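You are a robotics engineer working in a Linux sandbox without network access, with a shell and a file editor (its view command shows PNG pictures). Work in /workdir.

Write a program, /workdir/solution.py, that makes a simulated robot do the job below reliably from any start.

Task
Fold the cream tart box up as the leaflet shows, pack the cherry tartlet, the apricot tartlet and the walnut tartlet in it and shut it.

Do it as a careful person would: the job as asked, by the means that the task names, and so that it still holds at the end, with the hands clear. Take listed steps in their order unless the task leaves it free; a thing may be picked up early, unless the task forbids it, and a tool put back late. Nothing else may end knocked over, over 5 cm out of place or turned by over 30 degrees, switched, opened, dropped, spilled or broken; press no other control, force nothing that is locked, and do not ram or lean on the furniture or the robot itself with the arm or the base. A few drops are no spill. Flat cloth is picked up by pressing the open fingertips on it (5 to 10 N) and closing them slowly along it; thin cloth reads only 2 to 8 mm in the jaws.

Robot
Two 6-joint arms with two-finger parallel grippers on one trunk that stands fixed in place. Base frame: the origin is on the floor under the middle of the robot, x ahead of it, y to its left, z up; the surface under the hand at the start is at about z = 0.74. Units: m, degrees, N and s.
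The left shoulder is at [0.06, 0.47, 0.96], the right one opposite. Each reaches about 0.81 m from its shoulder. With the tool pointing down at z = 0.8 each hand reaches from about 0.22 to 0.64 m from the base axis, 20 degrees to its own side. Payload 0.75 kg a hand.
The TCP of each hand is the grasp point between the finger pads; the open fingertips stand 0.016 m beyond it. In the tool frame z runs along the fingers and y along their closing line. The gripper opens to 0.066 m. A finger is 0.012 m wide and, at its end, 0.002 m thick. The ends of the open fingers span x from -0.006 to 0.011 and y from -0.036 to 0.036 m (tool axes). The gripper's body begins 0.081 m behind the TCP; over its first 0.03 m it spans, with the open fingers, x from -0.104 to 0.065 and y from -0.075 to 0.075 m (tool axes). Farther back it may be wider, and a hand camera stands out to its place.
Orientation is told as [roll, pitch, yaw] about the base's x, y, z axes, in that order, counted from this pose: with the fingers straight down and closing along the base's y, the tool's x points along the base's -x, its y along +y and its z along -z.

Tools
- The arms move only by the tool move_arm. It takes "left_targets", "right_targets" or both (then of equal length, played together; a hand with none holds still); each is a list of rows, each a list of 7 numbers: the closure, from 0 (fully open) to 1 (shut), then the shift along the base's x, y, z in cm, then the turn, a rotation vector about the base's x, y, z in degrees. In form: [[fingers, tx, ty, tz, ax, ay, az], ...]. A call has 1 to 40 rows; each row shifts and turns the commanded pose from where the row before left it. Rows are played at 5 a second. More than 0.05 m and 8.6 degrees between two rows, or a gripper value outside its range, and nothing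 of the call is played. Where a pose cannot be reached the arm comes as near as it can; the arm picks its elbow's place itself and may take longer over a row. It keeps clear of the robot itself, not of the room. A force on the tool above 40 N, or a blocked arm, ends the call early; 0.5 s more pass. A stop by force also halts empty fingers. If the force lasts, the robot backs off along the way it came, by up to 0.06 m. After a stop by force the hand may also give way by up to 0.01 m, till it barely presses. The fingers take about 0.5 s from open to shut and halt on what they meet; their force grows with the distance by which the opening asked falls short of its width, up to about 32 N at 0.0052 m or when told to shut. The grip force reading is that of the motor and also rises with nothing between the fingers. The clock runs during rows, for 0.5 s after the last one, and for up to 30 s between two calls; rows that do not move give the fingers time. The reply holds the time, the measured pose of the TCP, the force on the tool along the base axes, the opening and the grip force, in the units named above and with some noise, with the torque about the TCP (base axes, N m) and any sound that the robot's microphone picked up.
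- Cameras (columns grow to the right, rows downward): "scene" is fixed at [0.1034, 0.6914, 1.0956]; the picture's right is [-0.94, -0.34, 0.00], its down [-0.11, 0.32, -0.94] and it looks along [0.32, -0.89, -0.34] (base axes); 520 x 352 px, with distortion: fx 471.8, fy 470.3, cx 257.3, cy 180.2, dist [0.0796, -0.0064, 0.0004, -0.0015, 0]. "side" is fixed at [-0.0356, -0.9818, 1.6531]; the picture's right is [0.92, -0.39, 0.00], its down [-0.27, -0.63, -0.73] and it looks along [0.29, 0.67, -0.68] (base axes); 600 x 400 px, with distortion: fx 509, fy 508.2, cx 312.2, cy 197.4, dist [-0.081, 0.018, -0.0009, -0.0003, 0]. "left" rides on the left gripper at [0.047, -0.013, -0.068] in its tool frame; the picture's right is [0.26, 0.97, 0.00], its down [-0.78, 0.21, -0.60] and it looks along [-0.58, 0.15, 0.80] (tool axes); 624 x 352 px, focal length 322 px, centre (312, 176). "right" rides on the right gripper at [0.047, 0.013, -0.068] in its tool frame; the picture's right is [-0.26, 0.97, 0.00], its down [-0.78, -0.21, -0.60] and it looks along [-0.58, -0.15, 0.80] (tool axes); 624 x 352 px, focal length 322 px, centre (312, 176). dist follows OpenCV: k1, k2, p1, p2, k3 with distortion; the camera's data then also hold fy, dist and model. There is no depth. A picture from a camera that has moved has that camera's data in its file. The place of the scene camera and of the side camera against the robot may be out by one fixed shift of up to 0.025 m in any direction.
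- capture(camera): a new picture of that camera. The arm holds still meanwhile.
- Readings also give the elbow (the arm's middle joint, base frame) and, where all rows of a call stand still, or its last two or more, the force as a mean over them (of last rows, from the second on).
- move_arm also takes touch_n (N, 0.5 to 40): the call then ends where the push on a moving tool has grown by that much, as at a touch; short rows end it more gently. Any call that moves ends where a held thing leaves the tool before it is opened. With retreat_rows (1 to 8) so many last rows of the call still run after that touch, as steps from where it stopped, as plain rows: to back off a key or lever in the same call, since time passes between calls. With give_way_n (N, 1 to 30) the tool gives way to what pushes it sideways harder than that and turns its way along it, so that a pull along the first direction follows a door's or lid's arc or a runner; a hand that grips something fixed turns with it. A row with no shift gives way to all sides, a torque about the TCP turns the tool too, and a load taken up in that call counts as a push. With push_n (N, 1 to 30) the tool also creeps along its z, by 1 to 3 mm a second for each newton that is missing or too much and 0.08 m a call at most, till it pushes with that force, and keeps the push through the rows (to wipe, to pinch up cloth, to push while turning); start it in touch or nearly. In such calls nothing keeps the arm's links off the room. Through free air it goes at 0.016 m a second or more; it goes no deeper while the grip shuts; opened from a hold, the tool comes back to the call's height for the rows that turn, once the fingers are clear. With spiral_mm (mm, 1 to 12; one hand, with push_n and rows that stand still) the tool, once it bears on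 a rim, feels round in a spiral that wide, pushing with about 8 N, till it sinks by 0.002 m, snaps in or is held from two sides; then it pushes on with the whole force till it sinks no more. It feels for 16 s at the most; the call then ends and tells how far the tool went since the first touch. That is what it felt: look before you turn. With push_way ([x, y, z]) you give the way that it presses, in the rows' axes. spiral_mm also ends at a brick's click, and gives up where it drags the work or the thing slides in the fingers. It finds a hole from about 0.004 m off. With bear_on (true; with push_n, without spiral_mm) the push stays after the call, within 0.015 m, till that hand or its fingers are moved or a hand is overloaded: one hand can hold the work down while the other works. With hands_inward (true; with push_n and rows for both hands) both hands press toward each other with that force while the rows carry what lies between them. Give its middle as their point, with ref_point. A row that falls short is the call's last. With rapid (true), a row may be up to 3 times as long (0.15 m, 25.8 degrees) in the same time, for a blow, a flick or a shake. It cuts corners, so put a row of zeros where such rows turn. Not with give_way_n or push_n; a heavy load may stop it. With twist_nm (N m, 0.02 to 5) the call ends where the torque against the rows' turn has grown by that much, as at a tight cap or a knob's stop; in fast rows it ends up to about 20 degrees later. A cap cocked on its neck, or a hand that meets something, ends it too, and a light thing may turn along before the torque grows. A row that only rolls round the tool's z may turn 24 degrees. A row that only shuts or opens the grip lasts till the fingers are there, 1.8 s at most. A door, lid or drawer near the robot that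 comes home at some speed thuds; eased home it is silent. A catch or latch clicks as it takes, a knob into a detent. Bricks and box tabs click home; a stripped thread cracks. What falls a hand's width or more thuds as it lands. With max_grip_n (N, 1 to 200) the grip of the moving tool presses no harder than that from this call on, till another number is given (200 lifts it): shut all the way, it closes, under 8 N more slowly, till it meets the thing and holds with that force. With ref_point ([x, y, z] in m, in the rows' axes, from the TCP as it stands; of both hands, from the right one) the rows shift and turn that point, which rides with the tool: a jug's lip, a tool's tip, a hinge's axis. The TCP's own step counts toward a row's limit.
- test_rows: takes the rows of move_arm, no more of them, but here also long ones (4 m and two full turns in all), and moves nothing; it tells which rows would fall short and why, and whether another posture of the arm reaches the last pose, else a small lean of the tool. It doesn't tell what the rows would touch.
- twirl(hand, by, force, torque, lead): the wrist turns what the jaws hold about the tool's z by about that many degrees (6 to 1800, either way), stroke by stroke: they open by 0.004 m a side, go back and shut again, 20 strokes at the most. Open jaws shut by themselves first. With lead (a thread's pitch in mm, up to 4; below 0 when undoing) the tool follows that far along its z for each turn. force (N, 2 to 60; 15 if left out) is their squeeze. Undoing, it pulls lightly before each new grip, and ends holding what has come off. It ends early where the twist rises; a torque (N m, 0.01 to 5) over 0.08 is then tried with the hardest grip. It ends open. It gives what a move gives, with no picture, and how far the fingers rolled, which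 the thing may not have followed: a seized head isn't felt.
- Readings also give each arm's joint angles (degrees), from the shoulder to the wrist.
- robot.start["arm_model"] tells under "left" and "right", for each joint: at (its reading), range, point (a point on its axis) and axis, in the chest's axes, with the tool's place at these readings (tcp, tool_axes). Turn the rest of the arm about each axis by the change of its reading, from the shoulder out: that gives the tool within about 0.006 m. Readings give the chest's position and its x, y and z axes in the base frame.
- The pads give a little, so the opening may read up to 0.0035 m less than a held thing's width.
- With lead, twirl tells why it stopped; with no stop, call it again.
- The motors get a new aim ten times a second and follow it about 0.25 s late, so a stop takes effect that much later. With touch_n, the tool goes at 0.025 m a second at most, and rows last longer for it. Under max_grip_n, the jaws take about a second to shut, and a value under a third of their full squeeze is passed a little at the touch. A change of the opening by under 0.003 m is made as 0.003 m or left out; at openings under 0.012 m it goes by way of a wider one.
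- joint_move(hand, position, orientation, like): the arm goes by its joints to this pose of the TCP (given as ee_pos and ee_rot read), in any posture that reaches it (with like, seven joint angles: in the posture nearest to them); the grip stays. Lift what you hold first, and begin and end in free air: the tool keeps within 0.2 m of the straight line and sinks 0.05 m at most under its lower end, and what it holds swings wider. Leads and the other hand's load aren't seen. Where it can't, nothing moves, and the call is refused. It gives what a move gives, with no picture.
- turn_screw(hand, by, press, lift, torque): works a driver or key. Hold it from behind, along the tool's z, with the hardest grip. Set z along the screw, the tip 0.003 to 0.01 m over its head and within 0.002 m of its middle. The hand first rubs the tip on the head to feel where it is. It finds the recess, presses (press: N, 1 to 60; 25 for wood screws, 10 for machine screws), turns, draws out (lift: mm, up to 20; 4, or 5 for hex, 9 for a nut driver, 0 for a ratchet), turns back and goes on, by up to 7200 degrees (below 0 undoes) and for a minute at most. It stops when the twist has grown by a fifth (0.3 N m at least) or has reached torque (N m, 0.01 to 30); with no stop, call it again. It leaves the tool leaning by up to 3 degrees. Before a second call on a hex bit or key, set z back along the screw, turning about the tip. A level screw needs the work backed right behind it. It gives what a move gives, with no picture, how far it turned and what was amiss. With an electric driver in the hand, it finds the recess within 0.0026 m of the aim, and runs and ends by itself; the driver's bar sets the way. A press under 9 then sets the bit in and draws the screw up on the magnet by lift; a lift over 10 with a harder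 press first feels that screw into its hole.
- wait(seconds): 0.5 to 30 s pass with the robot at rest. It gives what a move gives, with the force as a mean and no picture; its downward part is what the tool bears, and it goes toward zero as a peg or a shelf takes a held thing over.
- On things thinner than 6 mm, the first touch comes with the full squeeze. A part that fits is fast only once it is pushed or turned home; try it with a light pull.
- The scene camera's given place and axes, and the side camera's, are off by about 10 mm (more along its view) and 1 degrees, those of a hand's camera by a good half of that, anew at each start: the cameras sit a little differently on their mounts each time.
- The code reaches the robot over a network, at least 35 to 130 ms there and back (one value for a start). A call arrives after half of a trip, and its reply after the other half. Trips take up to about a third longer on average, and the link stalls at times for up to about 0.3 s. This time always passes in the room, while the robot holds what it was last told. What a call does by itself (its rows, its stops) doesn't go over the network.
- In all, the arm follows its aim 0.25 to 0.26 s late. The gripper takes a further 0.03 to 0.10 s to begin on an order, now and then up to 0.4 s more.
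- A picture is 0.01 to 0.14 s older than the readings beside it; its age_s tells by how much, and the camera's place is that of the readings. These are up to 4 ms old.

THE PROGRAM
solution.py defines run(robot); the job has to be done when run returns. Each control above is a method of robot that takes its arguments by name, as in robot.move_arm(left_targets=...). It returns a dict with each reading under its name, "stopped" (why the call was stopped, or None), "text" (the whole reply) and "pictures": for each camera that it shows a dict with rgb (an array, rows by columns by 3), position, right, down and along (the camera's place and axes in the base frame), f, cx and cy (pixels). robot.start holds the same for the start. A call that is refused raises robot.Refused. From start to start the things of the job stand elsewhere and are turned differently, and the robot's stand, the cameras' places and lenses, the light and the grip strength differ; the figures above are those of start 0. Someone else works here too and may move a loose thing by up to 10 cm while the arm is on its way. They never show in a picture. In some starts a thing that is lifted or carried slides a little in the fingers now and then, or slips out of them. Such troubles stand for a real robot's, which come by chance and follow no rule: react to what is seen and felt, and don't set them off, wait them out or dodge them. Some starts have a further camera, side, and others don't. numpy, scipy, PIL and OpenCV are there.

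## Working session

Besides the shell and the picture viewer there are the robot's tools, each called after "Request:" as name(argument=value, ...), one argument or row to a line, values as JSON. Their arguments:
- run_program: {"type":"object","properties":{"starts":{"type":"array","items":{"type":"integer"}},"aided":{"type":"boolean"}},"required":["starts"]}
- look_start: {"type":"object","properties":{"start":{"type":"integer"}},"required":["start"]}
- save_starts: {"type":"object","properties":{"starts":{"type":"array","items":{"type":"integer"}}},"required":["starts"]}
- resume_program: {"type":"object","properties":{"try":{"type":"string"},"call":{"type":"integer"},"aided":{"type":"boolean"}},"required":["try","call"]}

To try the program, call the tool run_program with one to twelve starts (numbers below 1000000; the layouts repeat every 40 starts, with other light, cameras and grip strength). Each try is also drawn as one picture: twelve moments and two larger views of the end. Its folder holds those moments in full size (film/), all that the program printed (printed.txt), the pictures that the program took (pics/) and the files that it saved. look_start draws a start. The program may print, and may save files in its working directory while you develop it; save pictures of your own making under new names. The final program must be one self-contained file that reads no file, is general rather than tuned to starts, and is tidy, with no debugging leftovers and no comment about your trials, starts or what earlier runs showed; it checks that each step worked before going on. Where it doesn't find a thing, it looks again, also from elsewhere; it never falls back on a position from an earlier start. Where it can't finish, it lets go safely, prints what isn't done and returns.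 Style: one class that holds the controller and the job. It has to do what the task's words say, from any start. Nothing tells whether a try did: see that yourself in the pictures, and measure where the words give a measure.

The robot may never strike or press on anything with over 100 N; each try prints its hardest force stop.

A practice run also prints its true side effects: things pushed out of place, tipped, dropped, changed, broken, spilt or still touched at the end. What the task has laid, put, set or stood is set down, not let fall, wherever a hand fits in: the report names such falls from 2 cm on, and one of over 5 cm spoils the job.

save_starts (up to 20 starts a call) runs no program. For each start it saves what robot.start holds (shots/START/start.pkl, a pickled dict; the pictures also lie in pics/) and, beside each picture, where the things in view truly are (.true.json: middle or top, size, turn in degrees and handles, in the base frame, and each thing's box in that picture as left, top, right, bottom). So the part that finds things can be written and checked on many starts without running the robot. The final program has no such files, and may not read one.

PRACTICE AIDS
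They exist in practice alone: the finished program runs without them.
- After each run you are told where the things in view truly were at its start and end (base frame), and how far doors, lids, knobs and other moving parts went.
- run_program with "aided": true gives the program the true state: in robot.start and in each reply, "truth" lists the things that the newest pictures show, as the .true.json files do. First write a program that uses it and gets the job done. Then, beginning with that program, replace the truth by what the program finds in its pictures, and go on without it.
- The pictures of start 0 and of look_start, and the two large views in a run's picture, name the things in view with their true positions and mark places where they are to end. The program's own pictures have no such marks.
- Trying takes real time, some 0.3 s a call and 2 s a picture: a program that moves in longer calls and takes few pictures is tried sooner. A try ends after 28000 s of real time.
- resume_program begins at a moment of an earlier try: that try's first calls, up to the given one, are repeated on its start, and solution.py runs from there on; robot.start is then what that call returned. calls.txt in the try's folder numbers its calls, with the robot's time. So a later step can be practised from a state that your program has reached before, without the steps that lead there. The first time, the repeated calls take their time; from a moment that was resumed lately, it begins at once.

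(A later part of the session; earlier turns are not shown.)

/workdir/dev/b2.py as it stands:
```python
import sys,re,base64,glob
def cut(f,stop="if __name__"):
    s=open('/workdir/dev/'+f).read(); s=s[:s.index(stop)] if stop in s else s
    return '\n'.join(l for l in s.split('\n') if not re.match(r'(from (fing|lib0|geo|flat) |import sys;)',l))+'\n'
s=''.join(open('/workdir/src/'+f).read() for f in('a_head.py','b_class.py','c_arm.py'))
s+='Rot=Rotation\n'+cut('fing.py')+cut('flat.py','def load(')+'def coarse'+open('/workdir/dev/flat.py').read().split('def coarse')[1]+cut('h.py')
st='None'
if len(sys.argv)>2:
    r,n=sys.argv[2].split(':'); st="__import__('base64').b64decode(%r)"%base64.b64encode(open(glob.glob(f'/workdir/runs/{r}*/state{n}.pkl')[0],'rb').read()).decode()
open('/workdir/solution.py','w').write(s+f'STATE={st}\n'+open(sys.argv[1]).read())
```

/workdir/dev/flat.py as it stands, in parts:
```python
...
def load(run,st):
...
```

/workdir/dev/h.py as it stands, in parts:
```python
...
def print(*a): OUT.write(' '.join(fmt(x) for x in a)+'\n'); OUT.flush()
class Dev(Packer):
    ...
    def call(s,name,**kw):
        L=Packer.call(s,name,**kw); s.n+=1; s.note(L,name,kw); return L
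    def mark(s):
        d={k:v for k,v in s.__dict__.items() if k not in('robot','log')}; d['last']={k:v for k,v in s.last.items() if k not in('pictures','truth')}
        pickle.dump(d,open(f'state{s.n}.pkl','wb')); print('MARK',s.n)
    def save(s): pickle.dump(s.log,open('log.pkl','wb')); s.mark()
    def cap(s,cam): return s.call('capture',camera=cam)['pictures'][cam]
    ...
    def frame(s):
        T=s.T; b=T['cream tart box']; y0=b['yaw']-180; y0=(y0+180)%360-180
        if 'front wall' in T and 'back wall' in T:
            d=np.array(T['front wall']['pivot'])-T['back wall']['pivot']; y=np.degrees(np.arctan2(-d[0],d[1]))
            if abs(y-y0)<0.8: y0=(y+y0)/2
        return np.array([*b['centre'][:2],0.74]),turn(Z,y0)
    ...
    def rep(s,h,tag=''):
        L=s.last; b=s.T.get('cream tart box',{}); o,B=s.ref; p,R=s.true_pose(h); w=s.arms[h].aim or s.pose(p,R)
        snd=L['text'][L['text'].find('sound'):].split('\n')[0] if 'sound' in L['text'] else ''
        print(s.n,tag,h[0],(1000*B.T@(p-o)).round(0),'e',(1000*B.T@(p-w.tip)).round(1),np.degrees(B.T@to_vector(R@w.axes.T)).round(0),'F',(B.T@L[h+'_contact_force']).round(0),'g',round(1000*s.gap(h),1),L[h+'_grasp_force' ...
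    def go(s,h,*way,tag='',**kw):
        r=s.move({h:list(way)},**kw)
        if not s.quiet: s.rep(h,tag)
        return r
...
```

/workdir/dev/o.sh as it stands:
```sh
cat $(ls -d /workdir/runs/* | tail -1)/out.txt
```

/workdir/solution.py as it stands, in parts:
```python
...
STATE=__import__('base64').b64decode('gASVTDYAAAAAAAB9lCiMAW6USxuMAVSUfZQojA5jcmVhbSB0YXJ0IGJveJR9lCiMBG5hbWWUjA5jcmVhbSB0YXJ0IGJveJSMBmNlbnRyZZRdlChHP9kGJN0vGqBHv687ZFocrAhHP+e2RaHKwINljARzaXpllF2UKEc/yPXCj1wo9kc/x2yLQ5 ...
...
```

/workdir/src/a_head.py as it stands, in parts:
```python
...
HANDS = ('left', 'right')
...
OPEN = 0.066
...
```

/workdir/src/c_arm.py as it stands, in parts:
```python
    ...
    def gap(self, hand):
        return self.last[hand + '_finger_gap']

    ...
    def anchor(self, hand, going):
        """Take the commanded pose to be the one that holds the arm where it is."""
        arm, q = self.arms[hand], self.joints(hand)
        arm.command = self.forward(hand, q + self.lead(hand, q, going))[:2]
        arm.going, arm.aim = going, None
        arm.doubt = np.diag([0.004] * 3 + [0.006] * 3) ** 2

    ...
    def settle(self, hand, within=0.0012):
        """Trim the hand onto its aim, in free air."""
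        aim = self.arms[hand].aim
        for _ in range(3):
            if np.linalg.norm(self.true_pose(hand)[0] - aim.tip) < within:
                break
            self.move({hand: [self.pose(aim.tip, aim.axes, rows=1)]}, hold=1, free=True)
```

```bash
cd /workdir; sh dev/o.sh
```

```text
28  r [-120 -30 7] e [2.1 0.1 1.2] [0 0 0] F [-2 -6 1] g 65.9 0.0   | [0 0 1] 169.0  
29 press r [-121 -30 2] e [0.5 0.1 0.6] [0 0 0] F [1 2 13] g 65.9 0.0   | [0 0 1] 169.0  
30 close r [-126 -31 2] e [-3.4 -0.7 0.6] [0 0 0] F [0 4 5] g 39.5 9.5   | [0 0 1] 169.0  
MARK 30
31 lean8 r [-126 -31 6] e [-3.3 -0.6 -0.6] [0 0 1] F [-4 -6 9] g 34.8 0.0   | [0 0 1] 169.0  
32 lean16 r [-126 -30 9] e [-3.5 0.2 -0.8] [0 0 1] F [-4 -5 8] g 34.6 0.0   | [0 0 1] 169.0  
33 lean24 r [-125 -30 11] e [-3.7 -0.2 -1.9] [-1 0 1] F [-4 -6 6] g 34.6 0.1   | [0 0 1] 169.0  
34 lean30 r [-123 -30 13] e [-3.5 0 -1.9] [0 0 1] F [-4 -4 6] g 34.6 0.0   | [0 0 1] 169.0  
35 open r [-116 -31 25] e [0.1 -0.5 0.4] [0 0 0] F [-1 -1 -3] g 65.9 0.1   | [1 0 1] 170.0  
36  r [-123 -31 6] e [0.1 -0.9 0.1] [0 0 0] F [2 7 -2] g 65.9 0.1   | [1 0 1] 170.0  
MARK 36
37  r [-101 -32 7] e [12.5 -2.1 1] [0 -1 0] F [-3 -6 1] g 65.9 0.2   | [1 0 1] 170.0  
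38  r [-88 -34 16] e [24.4 -4.2 3.8] [0 -2 -1] F [2 7 -3] g 65.9 0.1   | [1 0 1] 170.0  
39  r [-84 -33 25] e [24.6 -2.9 4.9] [0 -2 -1] F [0 2 -3] g 65.9 0.1   | [1 0 1] 170.0  
40  r [-80 -34 32] e [24.6 -4.3 4.5] [0 -2 -1] F [-1 0 -2] g 65.9 0.0   | [1 0 1] 170.0  
41  r [-73 -34 38] e [24.8 -4.5 4] [0 -2 -1] F [-1 -1 -3] g 65.9 0.1   | [1 0 1] 170.0  
42  r [-65 -34 35] e [16.7 -4.3 2.1] [0 -1 -1] F [-3 -5 1] g 65.9 0.2   | [1 0 1] 170.0  
43  r [-56 -35 34] e [16.4 -5.2 1.3] [0 -1 0] F [-2 -6 1] g 65.9 0.1   | [1 0 1] 170.0  
44  r [-49 -35 35] e [16.5 -4.7 1.9] [0 -1 0] F [-2 -6 1] g 65.9 0.0   | [1 0 1] 170.0  
47  r [-116 -31 34] e [1.2 -0.9 0.9] [0 0 0] F [2 7 -2] g 65.9 0.0   | [1 0 1] 170.0  
48  r [-36 -37 34] e [16.6 -6.6 1.6] [0 -1 -1] F [-3 -5 1] g 65.9 0.1   | [1 0 1] 170.0  
49  r [-108 -33 32] e [-0.4 -3 -0.7] [0 0 0] F [2 6 -3] g 65.9 0.0   | [1 0 1] 170.0  
50  r [-26 -36 35] e [16.2 -6.5 2.6] [0 -1 -1] F [-3 -6 1] g 65.9 0.0   | [1 0 1] 170.0  
51  r [-107 -29 33] e [0.2 0.5 -0.1] [0 0 0] F [2 6 -3] g 65.9 0.1   | [1 0 1] 170.0  
52  r [-15 -36 34] e [16.9 -5.5 1.6] [0 -1 -1] F [-3 -6 1] g 65.9 0.0   | [1 0 1] 170.0  
53  r [-107 -29 34] e [-0.3 1.3 0.7] [0 0 0] F [2 6 -2] g 65.9 0.2   | [1 0 1] 170.0  
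54  r [-5 -37 36] e [17.4 -6.7 3] [0 -1 -1] F [-2 -7 1] g 65.9 0.0   | [1 0 1] 170.0  
55  r [-108 -31 32] e [-1.2 -1.2 -1.4] [0 0 0] F [1 6 -4] g 65.9 0.1   | [1 0 1] 170.0  
56  r [-108 -31 32] e [-1.2 -1.2 -1.4] [0 0 0] F [1 6 -2] g 65.9 0.1   | [1 0 1] 170.0  
MARK 57
```

```bash
cd /workdir; cat > dev/e9.py <<'E'
def run(robot):
    c=Dev(robot,STATE); P=c.P_; k=dict(hold=1,free=True); h='right'
    c.go('left',P(-60,300,230,0),**k)
    def I(u,z,lean,w,gap=None,v=-10,**k): return P(u,v,z,90,0,lean,gap=w if gap is None else gap,w=w,side=-1,**k)
    c.go(h,I(-87,100,-2,66),I(-87,30,-2,66),I(-87,10,-2,66,n=3),**k); c.settle(h); c.mark()
    F=(0,0,-16)
    c.go(h,I(-87,3,-2,66,n=2),I(-87,3,-2,66,f=F,n=3),hold=1,tag='press'); print(c.last['right_ft_torque'])
    c.go(h,I(-87,3,-2,58,40,f=F,n=3),hold=3,tag='close',max_grip_n=12)
    for lean in(5,12,20,30,40,46):
        c.go(h,I(-87,3,lean,57,35,f=F,n=2),tag=f'lean{lean}')
        if c.gap(h)<0.04: return c.save()
    c.cap('side'); c.mark()
    c.go(h,I(-87,3,46,66,f=(0,0,-3),n=3),I(-83,10,46,66,n=2),hold=1,tag='open')
    c.go(h,I(-83,10,0,66,n=6),**k); c.mark()
    c.go(h,I(-83,3,0,66,n=2),I(-83,3,0,66,f=F,n=3),hold=1,tag='press')
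    for lean,w in((0,58),(10,53),(20,48),(30,40),(35,30),(35,20)):
        c.go(h,I(-83,3,lean,w,f=F,n=3),hold=1,tag=f'lean{lean} {w}')
    c.cap('side'); c.cap(h)
    c.go(h,I(-83,3,35,60,f=(0,0,-3),n=3),hold=2,tag='open')
    c.save()
E
python3 dev/b2.py dev/e9.py 015:20
```

```text
(no output)
```

Request:
resume_program(
  try="015_start8",
  call=20,
  aided=true,
)

```text
start 8: the program ran to its end; ended at 47 s after 8 calls; force stops 0; side effects: tart box is still touched; picture: runs/017_start8/film.png
truly, at the start (base frame, m): cream tart box middle [0.391, -0.061, 0.741], turned 169.0 degrees; cherry tartlet middle [0.416, 0.274, 0.754], turned -110.0 degrees; cream tart box inside top [0.391, -0.063, 0.743], turned 169.0 degrees; apricot tartlet middle [0.492, 0.242, 0.754], turned -70.0 degrees; walnut tartlet middle [0.567, 0.21, 0.754], turned -30.0 degrees; cream tart box right side middle [0.271, -0.039, 0.741], turned to 0.0 degrees (shut 90.0, open 0.0); cream tart box back wall middle [0.37, -0.176, 0.741], turned to -0.0 degrees (shut 90.0, open 0.0); black baking tray middle [0.492, 0.242, 0.746], turned -110.0 degrees; cream tart box right back ear middle [0.25, -0.153, 0.741], turned to 0.0 degrees (shut 90.0, open 0.0); cream tart box inner wall middle [0.423, 0.109, 0.741], turned to 0.0 degrees (shut 90.0, open 0.0); cream tart box front wall middle [0.413, 0.054, 0.741], turned to -0.0 degrees (shut 90.0, open 0.0); cream tart box right front ear middle [0.292, 0.077, 0.741], turned to -0.0 degrees (shut 90.0, open 0.0); cream tart box left side middle [0.512, -0.083, 0.741], turned to 0.0 degrees (shut 90.0, open 0.0); cream tart box wall top middle [0.418, 0.082, 0.741], turned to -0.0 degrees (shut 90.0, open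 0.0); cream tart box left back ear middle [0.491, -0.198, 0.741], turned to 0.0 degrees (shut 90.0, open 0.0); cream tart box lid middle [0.35, -0.285, 0.741], turned to 0.0 degrees (shut 90.0, open 0.0)
truly, at the end (base frame, m): cream tart box middle [0.389, -0.06, 0.741], turned 170.0 degrees; cherry tartlet middle [0.416, 0.274, 0.754], turned -110.0 degrees; cream tart box inside top [0.388, -0.062, 0.743], turned 170.0 degrees; apricot tartlet middle [0.492, 0.242, 0.754], turned -70.0 degrees; walnut tartlet middle [0.567, 0.21, 0.754], turned -30.0 degrees; cream tart box right side middle [0.268, -0.038, 0.742], turned to 0.1 degrees (shut 90.0, open 0.0); cream tart box right back ear middle [0.248, -0.153, 0.742], turned to 0.0 degrees (shut 90.0, open 0.0); cream tart box right front ear middle [0.289, 0.077, 0.742], turned to 0.0 degrees (shut 90.0, open 0.0); cream tart box back wall middle [0.368, -0.175, 0.742], turned to 0.0 degrees (shut 90.0, open 0.0); cream tart box front wall middle [0.409, 0.055, 0.742], turned to 0.0 degrees (shut 90.0, open 0.0); cream tart box wall top middle [0.415, 0.083, 0.742], turned to -0.0 degrees (shut 90.0, open 0.0); cream tart box inner wall middle [0.419, 0.11, 0.742], turned to -0.0 degrees (shut 90.0, open 0.0); cream tart box left side middle [0.509, -0.082, 0.742], turned to 0.0 degrees (shut 90.0, open 0.0); cream tart box right lid wing middle [0.237, -0.268, 0.742], turned to 0.0 degrees (shut 90.0, open 0.0); cream tart box lid middle [0.348, -0.285, 0.742], turned to -0.0 degrees (shut 90.0, open 0.0); cream tart box left back ear middle [0.489, -0.196, 0.742], turned to 0.0 degrees (shut 90.0, open 0.0)
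truly, parts that move: cream tart box right side turns from 90 (shut) to 0 (open) degrees: 0 at the start, 0 to 8.5 on the way, 0.1 at the end; cream tart box back wall turns from 90 (shut) to 0 (open) degrees: -0 at the start, -0 to -0 on the way, 0 at the end; cream tart box right back ear turns from 90 (shut) to 0 (open) degrees: 0 at the start, 0 to 0 on the way, 0 at the end; cream tart box inner wall turns from 90 (shut) to 0 (open) degrees: 0 at the start, 0 to 0 on the way, -0 at the end; cream tart box front wall turns from 90 (shut) to 0 (open) degrees: -0 at the start, -0 to -0 on the way, 0 at the end; cream tart box right front ear turns from 90 (shut) to 0 (open) degrees: -0 at the start, -0 to -0 on the way, 0 at the end; cream tart box left side turns from 90 (shut) to 0 (open) degrees: 0 at the start, 0 to 0 on the way, 0 at the end; cream tart box wall top turns from 90 (shut) to 0 (open) degrees: -0 at the start, -0 to -0 on the way, -0 at the end
```

```bash
cd /workdir; sh dev/o.sh
```

```text
21  l [-59 300 232] e [0.6 0 1.9] [0 0 0] F [1 -1 -3] g 65.9 0.0   | [0 0 1] 169.0  
22  r [-117 -12 9] e [2.6 -1.5 0.1] [0 0 0] F [1 1 2] g 65.9 0.1   | [0 0 1] 169.0  
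MARK 23
24 press r [-120 -10 2] e [0 -0.1 0.6] [0 0 0] F [0 -1 20] g 65.9 0.1   | [0 0 1] 169.0  
[-0.29, -0.61, 0.02]
25 close r [-117 -10 2] e [-1 -0.2 -0.1] [-1 0 0] F [-3 -8 19] g 59.7 9.7   | [0 0 1] 170.0  
26 lean5 r [-117 -10 6] e [-1.3 0 0.6] [-1 0 0] F [-3 -5 20] g 59.3 9.2   | [0 0 1] 170.0  rs=8
27 lean12 r [-109 -10 8] e [5.8 0.2 -1.4] [0 -1 0] F [0 -1 15] g 40.5 0.0   | [-1 1 1] 170.0  
28 lean20 r [-106 -10 9] e [8.1 0.1 -3.5] [0 -1 0] F [-1 -2 15] g 33.6 0.1   | [-2 1 1] 170.0  
MARK 28
```

```bash
cd /workdir; grep -E ' z-?[0-9]' runs/006_start8/out.txt | cut -c1-110; python3 - <<'E'
import pickle,glob,cv2,numpy as np
log=pickle.load(open('runs/017_start8/log.pkl','rb'))
print(log[-1]['L']['text'][:1500])
t=[x for x in log[-1]['L']['truth'] if 'right side' in x['name']][0]; print(t)
im=cv2.imread(sorted(glob.glob('runs/008_start8/pics/*right.png'))[-3]); a=im[60:200,330:520]; im2=cv2.imread(sorted(glob.glob('runs/008_start8/pics/*right.png'))[-2]); b=im2[60:200,330:520]
cv2.imwrite('v/a.png',cv2.resize((255*(np.hstack([a,b])/255.)**0.6).astype(np.uint8),None,fx=4,fy=4,interpolation=cv2.INTER_CUBIC))
E
```

```text
14 z10 r tip [-59.6 -20.6   9.9] err [ 0.4 -0.6 -0.1] [ 0.1 -0.1 -0.3] F [0.6 0.3 1.5] gap 65.9 0.1   | box [0
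15 z6 r tip [-59.8 -20.3   6.7] err [ 0.2 -0.4  0.7] [ 0.  -0.1 -0.3] F [1.8 0.9 1.9] gap 65.9 0.0   | box [0.
16 z3 r tip [-60.  -21.    3.9] err [ 0.  -1.   0.9] [ 0.1 -0.2 -0.3] F [ 1.1 -1.   3. ] gap 65.9 0.0   | box 
17 z0 r tip [-59.9 -20.9   3.8] err [ 0.1 -0.9  3.9] [ 0.1 -0.2 -0.3] F [ 0.3 -2.3  6.9] gap 65.9 0.1   | box 
18 z-3 r tip [-59.8 -20.9   3.7] err [ 0.2 -1.   6.7] [ 0.1 -0.2 -0.3] F [-2.3 -6.8 12.7] gap 65.9 0.0   | box
19 z-6 r tip [-59.6 -20.8   3.7] err [ 0.3 -0.9  9.7] [ 0.2 -0.3 -0.2] F [-2.5 -6.9 15.5] gap 65.9 0.0   | box
20 z-10 r tip [-59.5 -20.7   3.7] err [ 0.5 -0.7 13.7] [ 0.2 -0.3 -0.2] F [-2.5 -9.8 24.6] gap 65.9 0.0   | bo
21 z-14 r tip [-59.6 -20.5   3.7] err [ 0.3 -0.6 17.7] [ 0.3 -0.3 -0.2] F [ -3.1 -12.8  28.4] gap 65.9 0.0   |
clock: 46.7
left_ee_pos: [0.3958, 0.2434, 0.9874]
left_ee_rot: [3.6, -2.1, -14.1]
left_contact_force: [-0.1, -0.9, -2.8]
left_ft_torque: [-0.04, 0.02, -0.03]
left_finger_gap: 0.0659
left_grasp_force: 0.1
left_joint angles: [36.0, 9.6, 0.0, 91.7, -4.1, 78.1, 22.8]
left_elbow: [0.148, 0.4059, 1.2459]
right_ee_pos: [0.2897, -0.0479, 0.76]
right_ee_rot: [16.7, -0.6, 79.2]
right_contact_force: [-1.1, -1.5, 14.7]
right_ft_torque: [-0.07, -0.25, 0.01]
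right_finger_gap: 0.0336
right_grasp_force: 0.1
right_joint angles: [55.1, 45.7, 0.0, 80.2, 17.6, 61.7, -33.6]
right_elbow: [0.207, -0.2601, 1.1269]
right joints allow a turn about the tool's z of: [210.0, -140.0]
chest position: [-0.0, 0.0001, 0.9602]
chest axes: [[1.0, 0.0, 0.0001], [0.0, 1.0, -0.0001], [-0.0001, 0.0001, 1.0]]
{'name': 'cream tart box right side', 'centre': [0.268, -0.038, 0.742], 'moves': 'turns', 'axis': [0.18, 0.98, 0.0], 'pivot': [0.293, -0.043, 0.741], 'now': 0.1, 'shut_open': [90.0, 0.0]}
```

View /workdir/v/a.png

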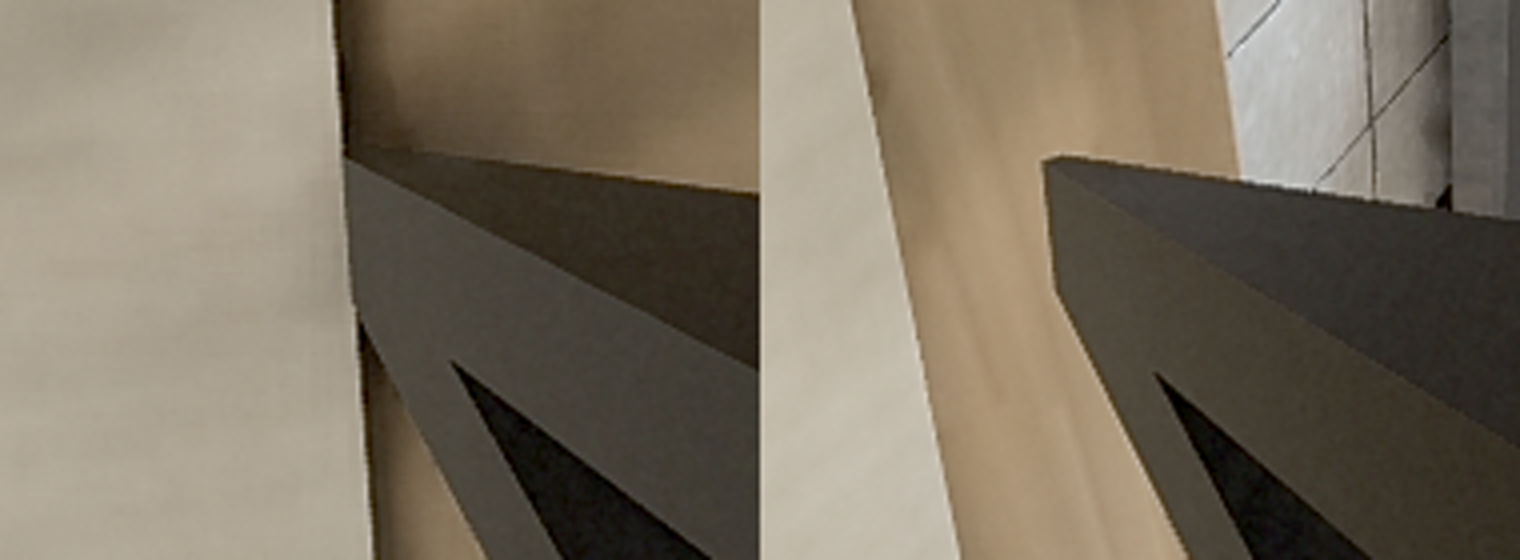

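```bash
cd /workdir; python3 - <<'E'
s=open('dev/h.py').read()
s+='''    def adopt(s,n):
        s.last=s.robot.start; s.n=n; s.ref=s.frame()
        for h in HANDS: s.anchor(h,np.zeros(6)); s.arms[h].closure=float(np.clip(1-s.gap(h)/OPEN,0,1)); s.arms[h].doubt*=4
    def th(s,name): return s.T[name]['now']
'''
open('dev/h.py','w').write(s)
E
cat > dev/e9.py <<'E'
def run(robot):
    c=Dev(robot,STATE); c.adopt(34); P=c.P_; k=dict(hold=1,free=True); h='left'
    def Q(u,z,lean=-5,v=-30,**k): return P(u,v,z,90,0,lean,gap=66,side=1,**k)
    c.go('right',Q(-160,90,v=-60),**k)
    c.go(h,P(0,160,200,0,-20),**k); c.go(h,P(30,60,50,0,-35,gap=0),P(30,60,12,0,-35,n=3),**k); c.settle(h)
    c.go(h,P(30,60,3,0,-35,n=2),P(30,60,3,0,-35,f=(0,0,-18),n=2),hold=1)
    h='right'; c.ref=c.frame()
    c.go(h,Q(-156,40),Q(-156,3,n=4),**k); c.mark()
    c.go(h,Q(-146,3,f=(2,0,0),n=3),hold=1)
    for th in(25,35,45,55):
        t=np.radians(th); c.go(h,Q(-97.5-50.4*np.cos(t)-1.5*np.sin(t),50.4*np.sin(t)-12,f=(4,0,1),n=2),hold=1)
    if c.th('right side')<30: return c.save()
    for u in(-115,-105,-95): c.go(h,Q(u,30,f=(2,0,0),n=2),hold=1)
    c.cap(h);c.cap('side')
    c.go(h,Q(-140,30,n=4),hold=2)
    for u in(-85,-72,-58):
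        c.go(h,Q(u,30,f=(2,0,0),n=4),hold=2); c.go(h,Q(-130,30,n=3),hold=2)
    c.call('wait',seconds=20); c.rep(h); c.cap('side')
    c.save()
E
python3 dev/b2.py dev/e9.py 015:20
```

```text
(no output)
```

Request:
resume_program(
  try="009_start8",
  call=34,
  aided=true,
)

```text
start 8: the program ran to its end; ended at 87 s after 24 calls; force stops 0; side effects: tart box is still touched; tart box right side is still touched; picture: runs/018_start8/film.png
truly, at the start (base frame, m): cream tart box middle [0.391, -0.061, 0.741], turned 169.0 degrees; cherry tartlet middle [0.416, 0.274, 0.754], turned -110.0 degrees; cream tart box inside top [0.391, -0.063, 0.743], turned 169.0 degrees; apricot tartlet middle [0.492, 0.242, 0.754], turned -70.0 degrees; walnut tartlet middle [0.567, 0.21, 0.754], turned -30.0 degrees; cream tart box right side middle [0.271, -0.039, 0.741], turned to 0.0 degrees (shut 90.0, open 0.0); cream tart box back wall middle [0.37, -0.176, 0.741], turned to -0.0 degrees (shut 90.0, open 0.0); black baking tray middle [0.492, 0.242, 0.746], turned -110.0 degrees; cream tart box right back ear middle [0.25, -0.153, 0.741], turned to 0.0 degrees (shut 90.0, open 0.0); cream tart box inner wall middle [0.423, 0.109, 0.741], turned to 0.0 degrees (shut 90.0, open 0.0); cream tart box front wall middle [0.413, 0.054, 0.741], turned to -0.0 degrees (shut 90.0, open 0.0); cream tart box right front ear middle [0.292, 0.077, 0.741], turned to -0.0 degrees (shut 90.0, open 0.0); cream tart box left side middle [0.512, -0.083, 0.741], turned to 0.0 degrees (shut 90.0, open 0.0); cream tart box wall top middle [0.418, 0.082, 0.741], turned to -0.0 degrees (shut 90.0, open 0.0); cream tart box left back ear middle [0.491, -0.198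, 0.741], turned to 0.0 degrees (shut 90.0, open 0.0); cream tart box lid middle [0.35, -0.285, 0.741], turned to 0.0 degrees (shut 90.0, open 0.0)
truly, at the end (base frame, m): cream tart box middle [0.395, -0.061, 0.741], turned 171.0 degrees; cherry tartlet middle [0.416, 0.274, 0.754], turned -110.0 degrees; cream tart box inside top [0.395, -0.062, 0.743], turned 171.0 degrees; apricot tartlet middle [0.492, 0.242, 0.754], turned -70.0 degrees; walnut tartlet middle [0.567, 0.21, 0.754], turned -30.0 degrees; cream tart box right side middle [0.279, -0.042, 0.756], turned to 35.7 degrees (shut 90.0, open 0.0); cream tart box front wall middle [0.414, 0.055, 0.742], turned to 0.0 degrees (shut 90.0, open 0.0); cream tart box wall top middle [0.418, 0.083, 0.742], turned to -0.0 degrees (shut 90.0, open 0.0); cream tart box right back ear middle [0.26, -0.156, 0.756], turned to 0.0 degrees (shut 90.0, open 0.0); cream tart box left front ear middle [0.535, 0.036, 0.742], turned to 0.0 degrees (shut 90.0, open 0.0); cream tart box inner wall middle [0.423, 0.11, 0.742], turned to -0.0 degrees (shut 90.0, open 0.0); cream tart box left side middle [0.516, -0.08, 0.742], turned to 0.0 degrees (shut 90.0, open 0.0); cream tart box right front ear middle [0.298, 0.074, 0.756], turned to 0.0 degrees (shut 90.0, open 0.0); cream tart box back wall middle [0.376, -0.176, 0.742], turned to 0.0 degrees (shut 90.0, open 0.0); cream tart box left back ear middle [0.497, -0.195, 0.742], turned to 0.0 degrees (shut 90.0, open 0.0); cream tart box right lid wing middle [0.247, -0.271, 0.742], turned to 0.0 degrees (shut 90.0, open 0.0)
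truly, parts that move: cream tart box right side turns from 90 (shut) to 0 (open) degrees: 0 at the start, 0 to 79.1 on the way, 35.7 at the end; cream tart box back wall turns from 90 (shut) to 0 (open) degrees: -0 at the start, -0 to -0 on the way, 0 at the end; cream tart box right back ear turns from 90 (shut) to 0 (open) degrees: 0 at the start, 0 to 0 on the way, 0 at the end; cream tart box inner wall turns from 90 (shut) to 0 (open) degrees: 0 at the start, 0 to 0 on the way, -0 at the end; cream tart box front wall turns from 90 (shut) to 0 (open) degrees: -0 at the start, -0 to 0.1 on the way, 0 at the end; cream tart box right front ear turns from 90 (shut) to 0 (open) degrees: -0 at the start, -0 to -0 on the way, 0 at the end; cream tart box left side turns from 90 (shut) to 0 (open) degrees: 0 at the start, 0 to 0 on the way, 0 at the end; cream tart box wall top turns from 90 (shut) to 0 (open) degrees: -0 at the start, -0 to -0 on the way, -0 at the end
```

```bash
cd /workdir; sh dev/o.sh
```

```text
35  r [-128 -61 97] e [-0.6 -0.6 3.6] [0 0 0] F [1 6 -2] g 65.9 0.2   | [0 0 2] 170.0  rs=17
36  l [-2 160 199] e [-1.6 0.1 -0.6] [0 0 0] F [-5 4 -1] g 65.9 0.0   | [0 0 2] 170.0  rs=17
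37  l [30 60 12] e [0 0.1 0.4] [0 0 0] F [-6 4 3] g 0.0 25.7   | [0 0 2] 170.0  rs=17
38  l [29 61 3] e [-0.6 0.6 -0.1] [0 -1 -1] F [-1 0 20] g 0.0 25.7   | [0 0 1] 170.0  rs=17
39  r [-123 -33 7] e [0 -3.4 0.7] [-1 0 0] F [0 -2 2] g 65.9 0.0   | [0 0 1] 170.0  rs=17
MARK 39
40  r [-110 -28 8] e [2.7 2.2 1.7] [0 0 0] F [-3 -4 1] g 65.9 0.1   | [0 0 1] 170.0  rs=17
41  r [-107 -29 15] e [3.9 1.5 2.6] [0 -1 1] F [-4 -2 -4] g 65.9 0.1   | [0 0 1] 170.0  rs=26
42  r [-105 -28 21] e [2 1.6 0.9] [0 -1 1] F [-4 0 -4] g 65.9 0.1   | [0 0 1] 170.0  rs=34
43  r [-100 -29 26] e [0.9 1.2 -0.7] [0 0 1] F [-6 0 -4] g 65.9 0.1   | [1 -1 1] 170.0  rs=41
44  r [-94 -29 32] e [0.8 0.5 -0.2] [0 -1 1] F [-5 -2 -6] g 65.9 0.1   | [1 -1 1] 171.0  rs=50
45  r [-89 -28 33] e [-7.1 1.6 0.2] [-1 0 1] F [-8 -8 2] g 65.9 0.3   | [1 -1 1] 171.0  rs=57
46  r [-81 -26 35] e [-8.8 4.1 2.2] [0 0 1] F [-8 -6 4] g 65.9 0.1   | [1 -1 1] 171.0  rs=67
47  r [-72 -25 35] e [-9.5 5.1 2.4] [0 0 1] F [-8 -6 3] g 65.9 0.4   | [1 -1 1] 171.0  rs=79
50  r [-107 -27 34] e [-0.1 2.8 0.7] [0 0 0] F [2 6 -3] g 65.9 0.0   | [1 -1 1] 171.0  rs=38
51  r [-43 -33 35] e [9.2 -2.6 2.4] [0 -1 -1] F [-3 -7 1] g 65.9 0.0   | [2 -1 1] 171.0  rs=38
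52  r [-98 -28 35] e [-1 2.4 2.5] [0 0 0] F [2 6 -2] g 65.9 0.2   | [2 -1 1] 171.0  rs=37
53  r [-30 -30 35] e [8.8 -0.5 2.2] [0 -1 0] F [-2 -4 1] g 65.9 0.1   | [2 -1 1] 171.0  rs=37
54  r [-98 -27 34] e [-1 2.9 1.3] [0 0 0] F [2 7 -2] g 65.9 0.1   | [2 -1 1] 171.0  rs=36
55  r [-16 -31 35] e [9.1 -1.2 2] [0 0 0] F [-3 -6 1] g 65.9 0.0   | [2 -1 1] 171.0  rs=36
56  r [-99 -29 35] e [-1.5 1.2 2] [0 0 0] F [2 7 -2] g 65.9 0.0   | [2 -1 1] 171.0  rs=36
57  r [-99 -29 35] e [-1.5 1.2 2] [0 0 0] F [4 7 -2] g 65.9 0.0   | [2 -1 1] 171.0  rs=36
MARK 58
```

```bash
cd /workdir; cat > dev/e9.py <<'E'
def run(robot):
    c=Dev(robot,STATE); P=c.P_; k=dict(hold=1,free=True); h='right'
    def Q(u,z,lean=-5,v=-30,**k): return P(u,v,z,90,0,lean,gap=66,side=1,**k)
    f=(4,0,0)
    def back(): c.go(h,Q(-110,34,n=2),Q(-150,30,n=3),Q(-150,18),hold=2,tag='BACK')
    c.go(h,Q(-150,30),Q(-150,18),**k)
    c.go(h,Q(-138,18,f=f,n=2),Q(-122,28,f=f,n=3),Q(-99,32,f=f,n=3),hold=2); back()
    c.go(h,Q(-135,20,f=f,n=2),Q(-122,28,f=f,n=3),Q(-99,32,f=f,n=3),hold=2); c.call('wait',seconds=20); c.rep(h,'held'); back()
    c.go(h,Q(-135,20,f=f,n=2),Q(-122,28,f=f,n=3),Q(-99,32,f=f,n=3),Q(-82,30,f=f,n=3),hold=2); back()
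    c.go(h,Q(-122,28,f=f,n=3),Q(-82,30,f=f,n=4),Q(-68,22,f=(3,0,-3),n=3),hold=2); c.cap('side'); back()
    c.go(h,Q(-122,28,f=f,n=3),Q(-82,30,f=f,n=4),Q(-68,22,f=(3,0,-3),n=3),Q(-62,10,f=(0,0,-6),n=3),hold=2); c.cap('side');
    c.go(h,Q(-62,7,f=(0,0,-12),n=3),hold=2);  c.go(h,Q(-68,25,n=3),Q(-85,35,n=2),hold=0); back()
    c.call('wait',seconds=30); c.rep(h); c.call('wait',seconds=30); c.rep(h); c.cap('side')
    c.save()
E
python3 dev/b2.py dev/e9.py 018:58
```

```text
(no output)
```

Request:
resume_program(
  try="018_start8",
  call=58,
  aided=true,
)

```text
start 8: the program ran to its end; ended at 198 s after 19 calls; force stops 0; side effects: tart box is still touched; picture: runs/019_start8/film.png
truly, at the start (base frame, m): cream tart box middle [0.391, -0.061, 0.741], turned 169.0 degrees; cherry tartlet middle [0.416, 0.274, 0.754], turned -110.0 degrees; cream tart box inside top [0.391, -0.063, 0.743], turned 169.0 degrees; apricot tartlet middle [0.492, 0.242, 0.754], turned -70.0 degrees; walnut tartlet middle [0.567, 0.21, 0.754], turned -30.0 degrees; cream tart box right side middle [0.271, -0.039, 0.741], turned to 0.0 degrees (shut 90.0, open 0.0); cream tart box back wall middle [0.37, -0.176, 0.741], turned to -0.0 degrees (shut 90.0, open 0.0); black baking tray middle [0.492, 0.242, 0.746], turned -110.0 degrees; cream tart box right back ear middle [0.25, -0.153, 0.741], turned to 0.0 degrees (shut 90.0, open 0.0); cream tart box inner wall middle [0.423, 0.109, 0.741], turned to 0.0 degrees (shut 90.0, open 0.0); cream tart box front wall middle [0.413, 0.054, 0.741], turned to -0.0 degrees (shut 90.0, open 0.0); cream tart box right front ear middle [0.292, 0.077, 0.741], turned to -0.0 degrees (shut 90.0, open 0.0);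 cream tart box left side middle [0.512, -0.083, 0.741], turned to 0.0 degrees (shut 90.0, open 0.0); cream tart box wall top middle [0.418, 0.082, 0.741], turned to -0.0 degrees (shut 90.0, open 0.0); cream tart box left back ear middle [0.491, -0.198, 0.741], turned to 0.0 degrees (shut 90.0, open 0.0); cream tart box lid middle [0.35, -0.285, 0.741], turned to 0.0 degrees (shut 90.0, open 0.0)
truly, at the end (base frame, m): cream tart box middle [0.396, -0.06, 0.741], turned 171.0 degrees; cherry tartlet middle [0.416, 0.274, 0.754], turned -110.0 degrees; cream tart box inside top [0.395, -0.062, 0.743], turned 171.0 degrees; apricot tartlet middle [0.492, 0.242, 0.754], turned -70.0 degrees; walnut tartlet middle [0.567, 0.21, 0.754], turned -30.0 degrees; cream tart box right side middle [0.297, -0.045, 0.767], turned to 85.0 degrees (shut 90.0, open 0.0); cream tart box front wall middle [0.414, 0.055, 0.742], turned to 0.0 degrees (shut 90.0, open 0.0); cream tart box wall top middle [0.418, 0.083, 0.742], turned to -0.0 degrees (shut 90.0, open 0.0); cream tart box right back ear middle [0.264, -0.152, 0.765], turned to -34.3 degrees (shut 90.0, open 0.0); cream tart box left front ear middle [0.535, 0.037, 0.742], turned to 0.0 degrees (shut 90.0, open 0.0); cream tart box inner wall middle [0.423, 0.111, 0.742], turned to -0.0 degrees (shut 90.0, open 0.0); cream tart box left side middle [0.517, -0.08, 0.742], turned to 0.0 degrees (shut 90.0, open 0.0); cream tart box right front ear middle [0.299, 0.069, 0.765], turned to -34.3 degrees (shut 90.0, open 0.0); cream tart box back wall middle [0.377, -0.176, 0.741], turned to 0.0 degrees (shut 90.0, open 0.0); cream tart box left back ear middle [0.498, -0.194, 0.742], turned to 0.0 degrees (shut 90.0, open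 0.0); cream tart box right lid wing middle [0.248, -0.271, 0.742], turned to 0.0 degrees (shut 90.0, open 0.0)
truly, parts that move: cream tart box right side turns from 90 (shut) to 0 (open) degrees: 0 at the start, 0 to 159.2 on the way, 85 at the end; cream tart box back wall turns from 90 (shut) to 0 (open) degrees: -0 at the start, -0 to -0 on the way, 0 at the end; cream tart box right back ear turns from 90 (shut) to 0 (open) degrees: 0 at the start, -69.9 to 0 on the way, -34.3 at the end; cream tart box inner wall turns from 90 (shut) to 0 (open) degrees: 0 at the start, 0 to 0 on the way, -0 at the end; cream tart box front wall turns from 90 (shut) to 0 (open) degrees: -0 at the start, -0 to 0.1 on the way, 0 at the end; cream tart box right front ear turns from 90 (shut) to 0 (open) degrees: -0 at the start, -69.9 to -0 on the way, -34.3 at the end; cream tart box left side turns from 90 (shut) to 0 (open) degrees: 0 at the start, 0 to 0 on the way, 0 at the end; cream tart box wall top turns from 90 (shut) to 0 (open) degrees: -0 at the start, -0 to -0 on the way, -0 at the end
```

```bash
cd /workdir; sh dev/o.sh
```

```text
59  r [-118 -29 22] e [-1.2 1.4 1.6] [0 0 0] F [0 1 2] g 65.9 0.0   | [2 -1 1] 171.0  rs=35
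60  r [-66 -29 37] e [0 0.7 2.6] [0 -1 1] F [-9 -7 3] g 65.9 0.0   | [2 -1 1] 171.0  rs=85
61 BACK r [-118 -29 22] e [-1.1 0.6 1.2] [0 0 0] F [0 1 3] g 65.9 0.0   | [2 -1 1] 171.0  rs=42
62  r [-65 -30 35] e [0.6 0.1 0.6] [0 -1 1] F [-9 -7 4] g 65.9 0.0   | [2 0 1] 171.0  rs=86
63 held r [-65 -30 35] e [1.4 -0.2 0.6] [0 -1 1] F [-8 -7 2] g 65.9 0.1   | [2 0 1] 171.0  rs=86
64 BACK r [-119 -32 18] e [-1.5 -1.5 -2.4] [-1 0 0] F [0 -3 1] g 65.9 0.1   | [2 0 1] 171.0  rs=50
65  r [-50 -29 34] e [-0.5 0.7 0.8] [0 0 1] F [-9 -7 3] g 65.9 0.1   | [2 0 1] 171.0  rs=116
66 BACK r [-117 -28 20] e [-0.3 1.9 -0.4] [0 0 0] F [1 1 2] g 65.9 0.1   | [2 0 1] 171.0  rs=58
67  r [-41 -27 26] e [-6.3 3 1] [0 0 1] F [-10 -9 7] g 65.9 0.1   | [3 1 1] 171.0  rs=137 rbe=-4 rfe=-4
69 BACK r [-118 -29 21] e [-1.3 1.2 0.5] [0 0 0] F [1 1 2] g 65.9 0.1   | [3 1 1] 171.0  rs=70
70  r [-39 -30 21] e [-9.7 0.5 7.8] [-1 1 1] F [-8 -15 25] g 65.9 0.2   | [3 1 1] 171.0  rs=146 rbe=-25 rfe=-25
72  r [-35 -30 16] e [-6.3 0.4 5.7] [-1 1 1] F [-6 -11 25] g 65.9 0.0   | [3 1 1] 171.0  rs=159 rbe=-70 rfe=-70
73  r [-56 -29 37] e [-3.4 1.4 -1.3] [0 0 0] F [2 5 -4] g 65.9 0.1   | [3 1 1] 171.0  rs=104 rbe=-34 rfe=-34
74 BACK r [-118 -29 20] e [-0.6 0.9 -0.8] [0 0 0] F [1 1 2] g 65.9 0.0   | [3 1 1] 171.0  rs=85 rbe=-34 rfe=-34
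75  r [-118 -29 19] e [-0.7 0.5 -1.6] [0 0 0] F [0 1 2] g 65.9 0.1   | [3 1 1] 171.0  rs=85 rbe=-34 rfe=-34
76  r [-118 -29 19] e [-0.7 0.5 -1.6] [0 0 0] F [1 1 2] g 65.9 0.0   | [3 1 1] 171.0  rs=85 rbe=-34 rfe=-34
MARK 77
```

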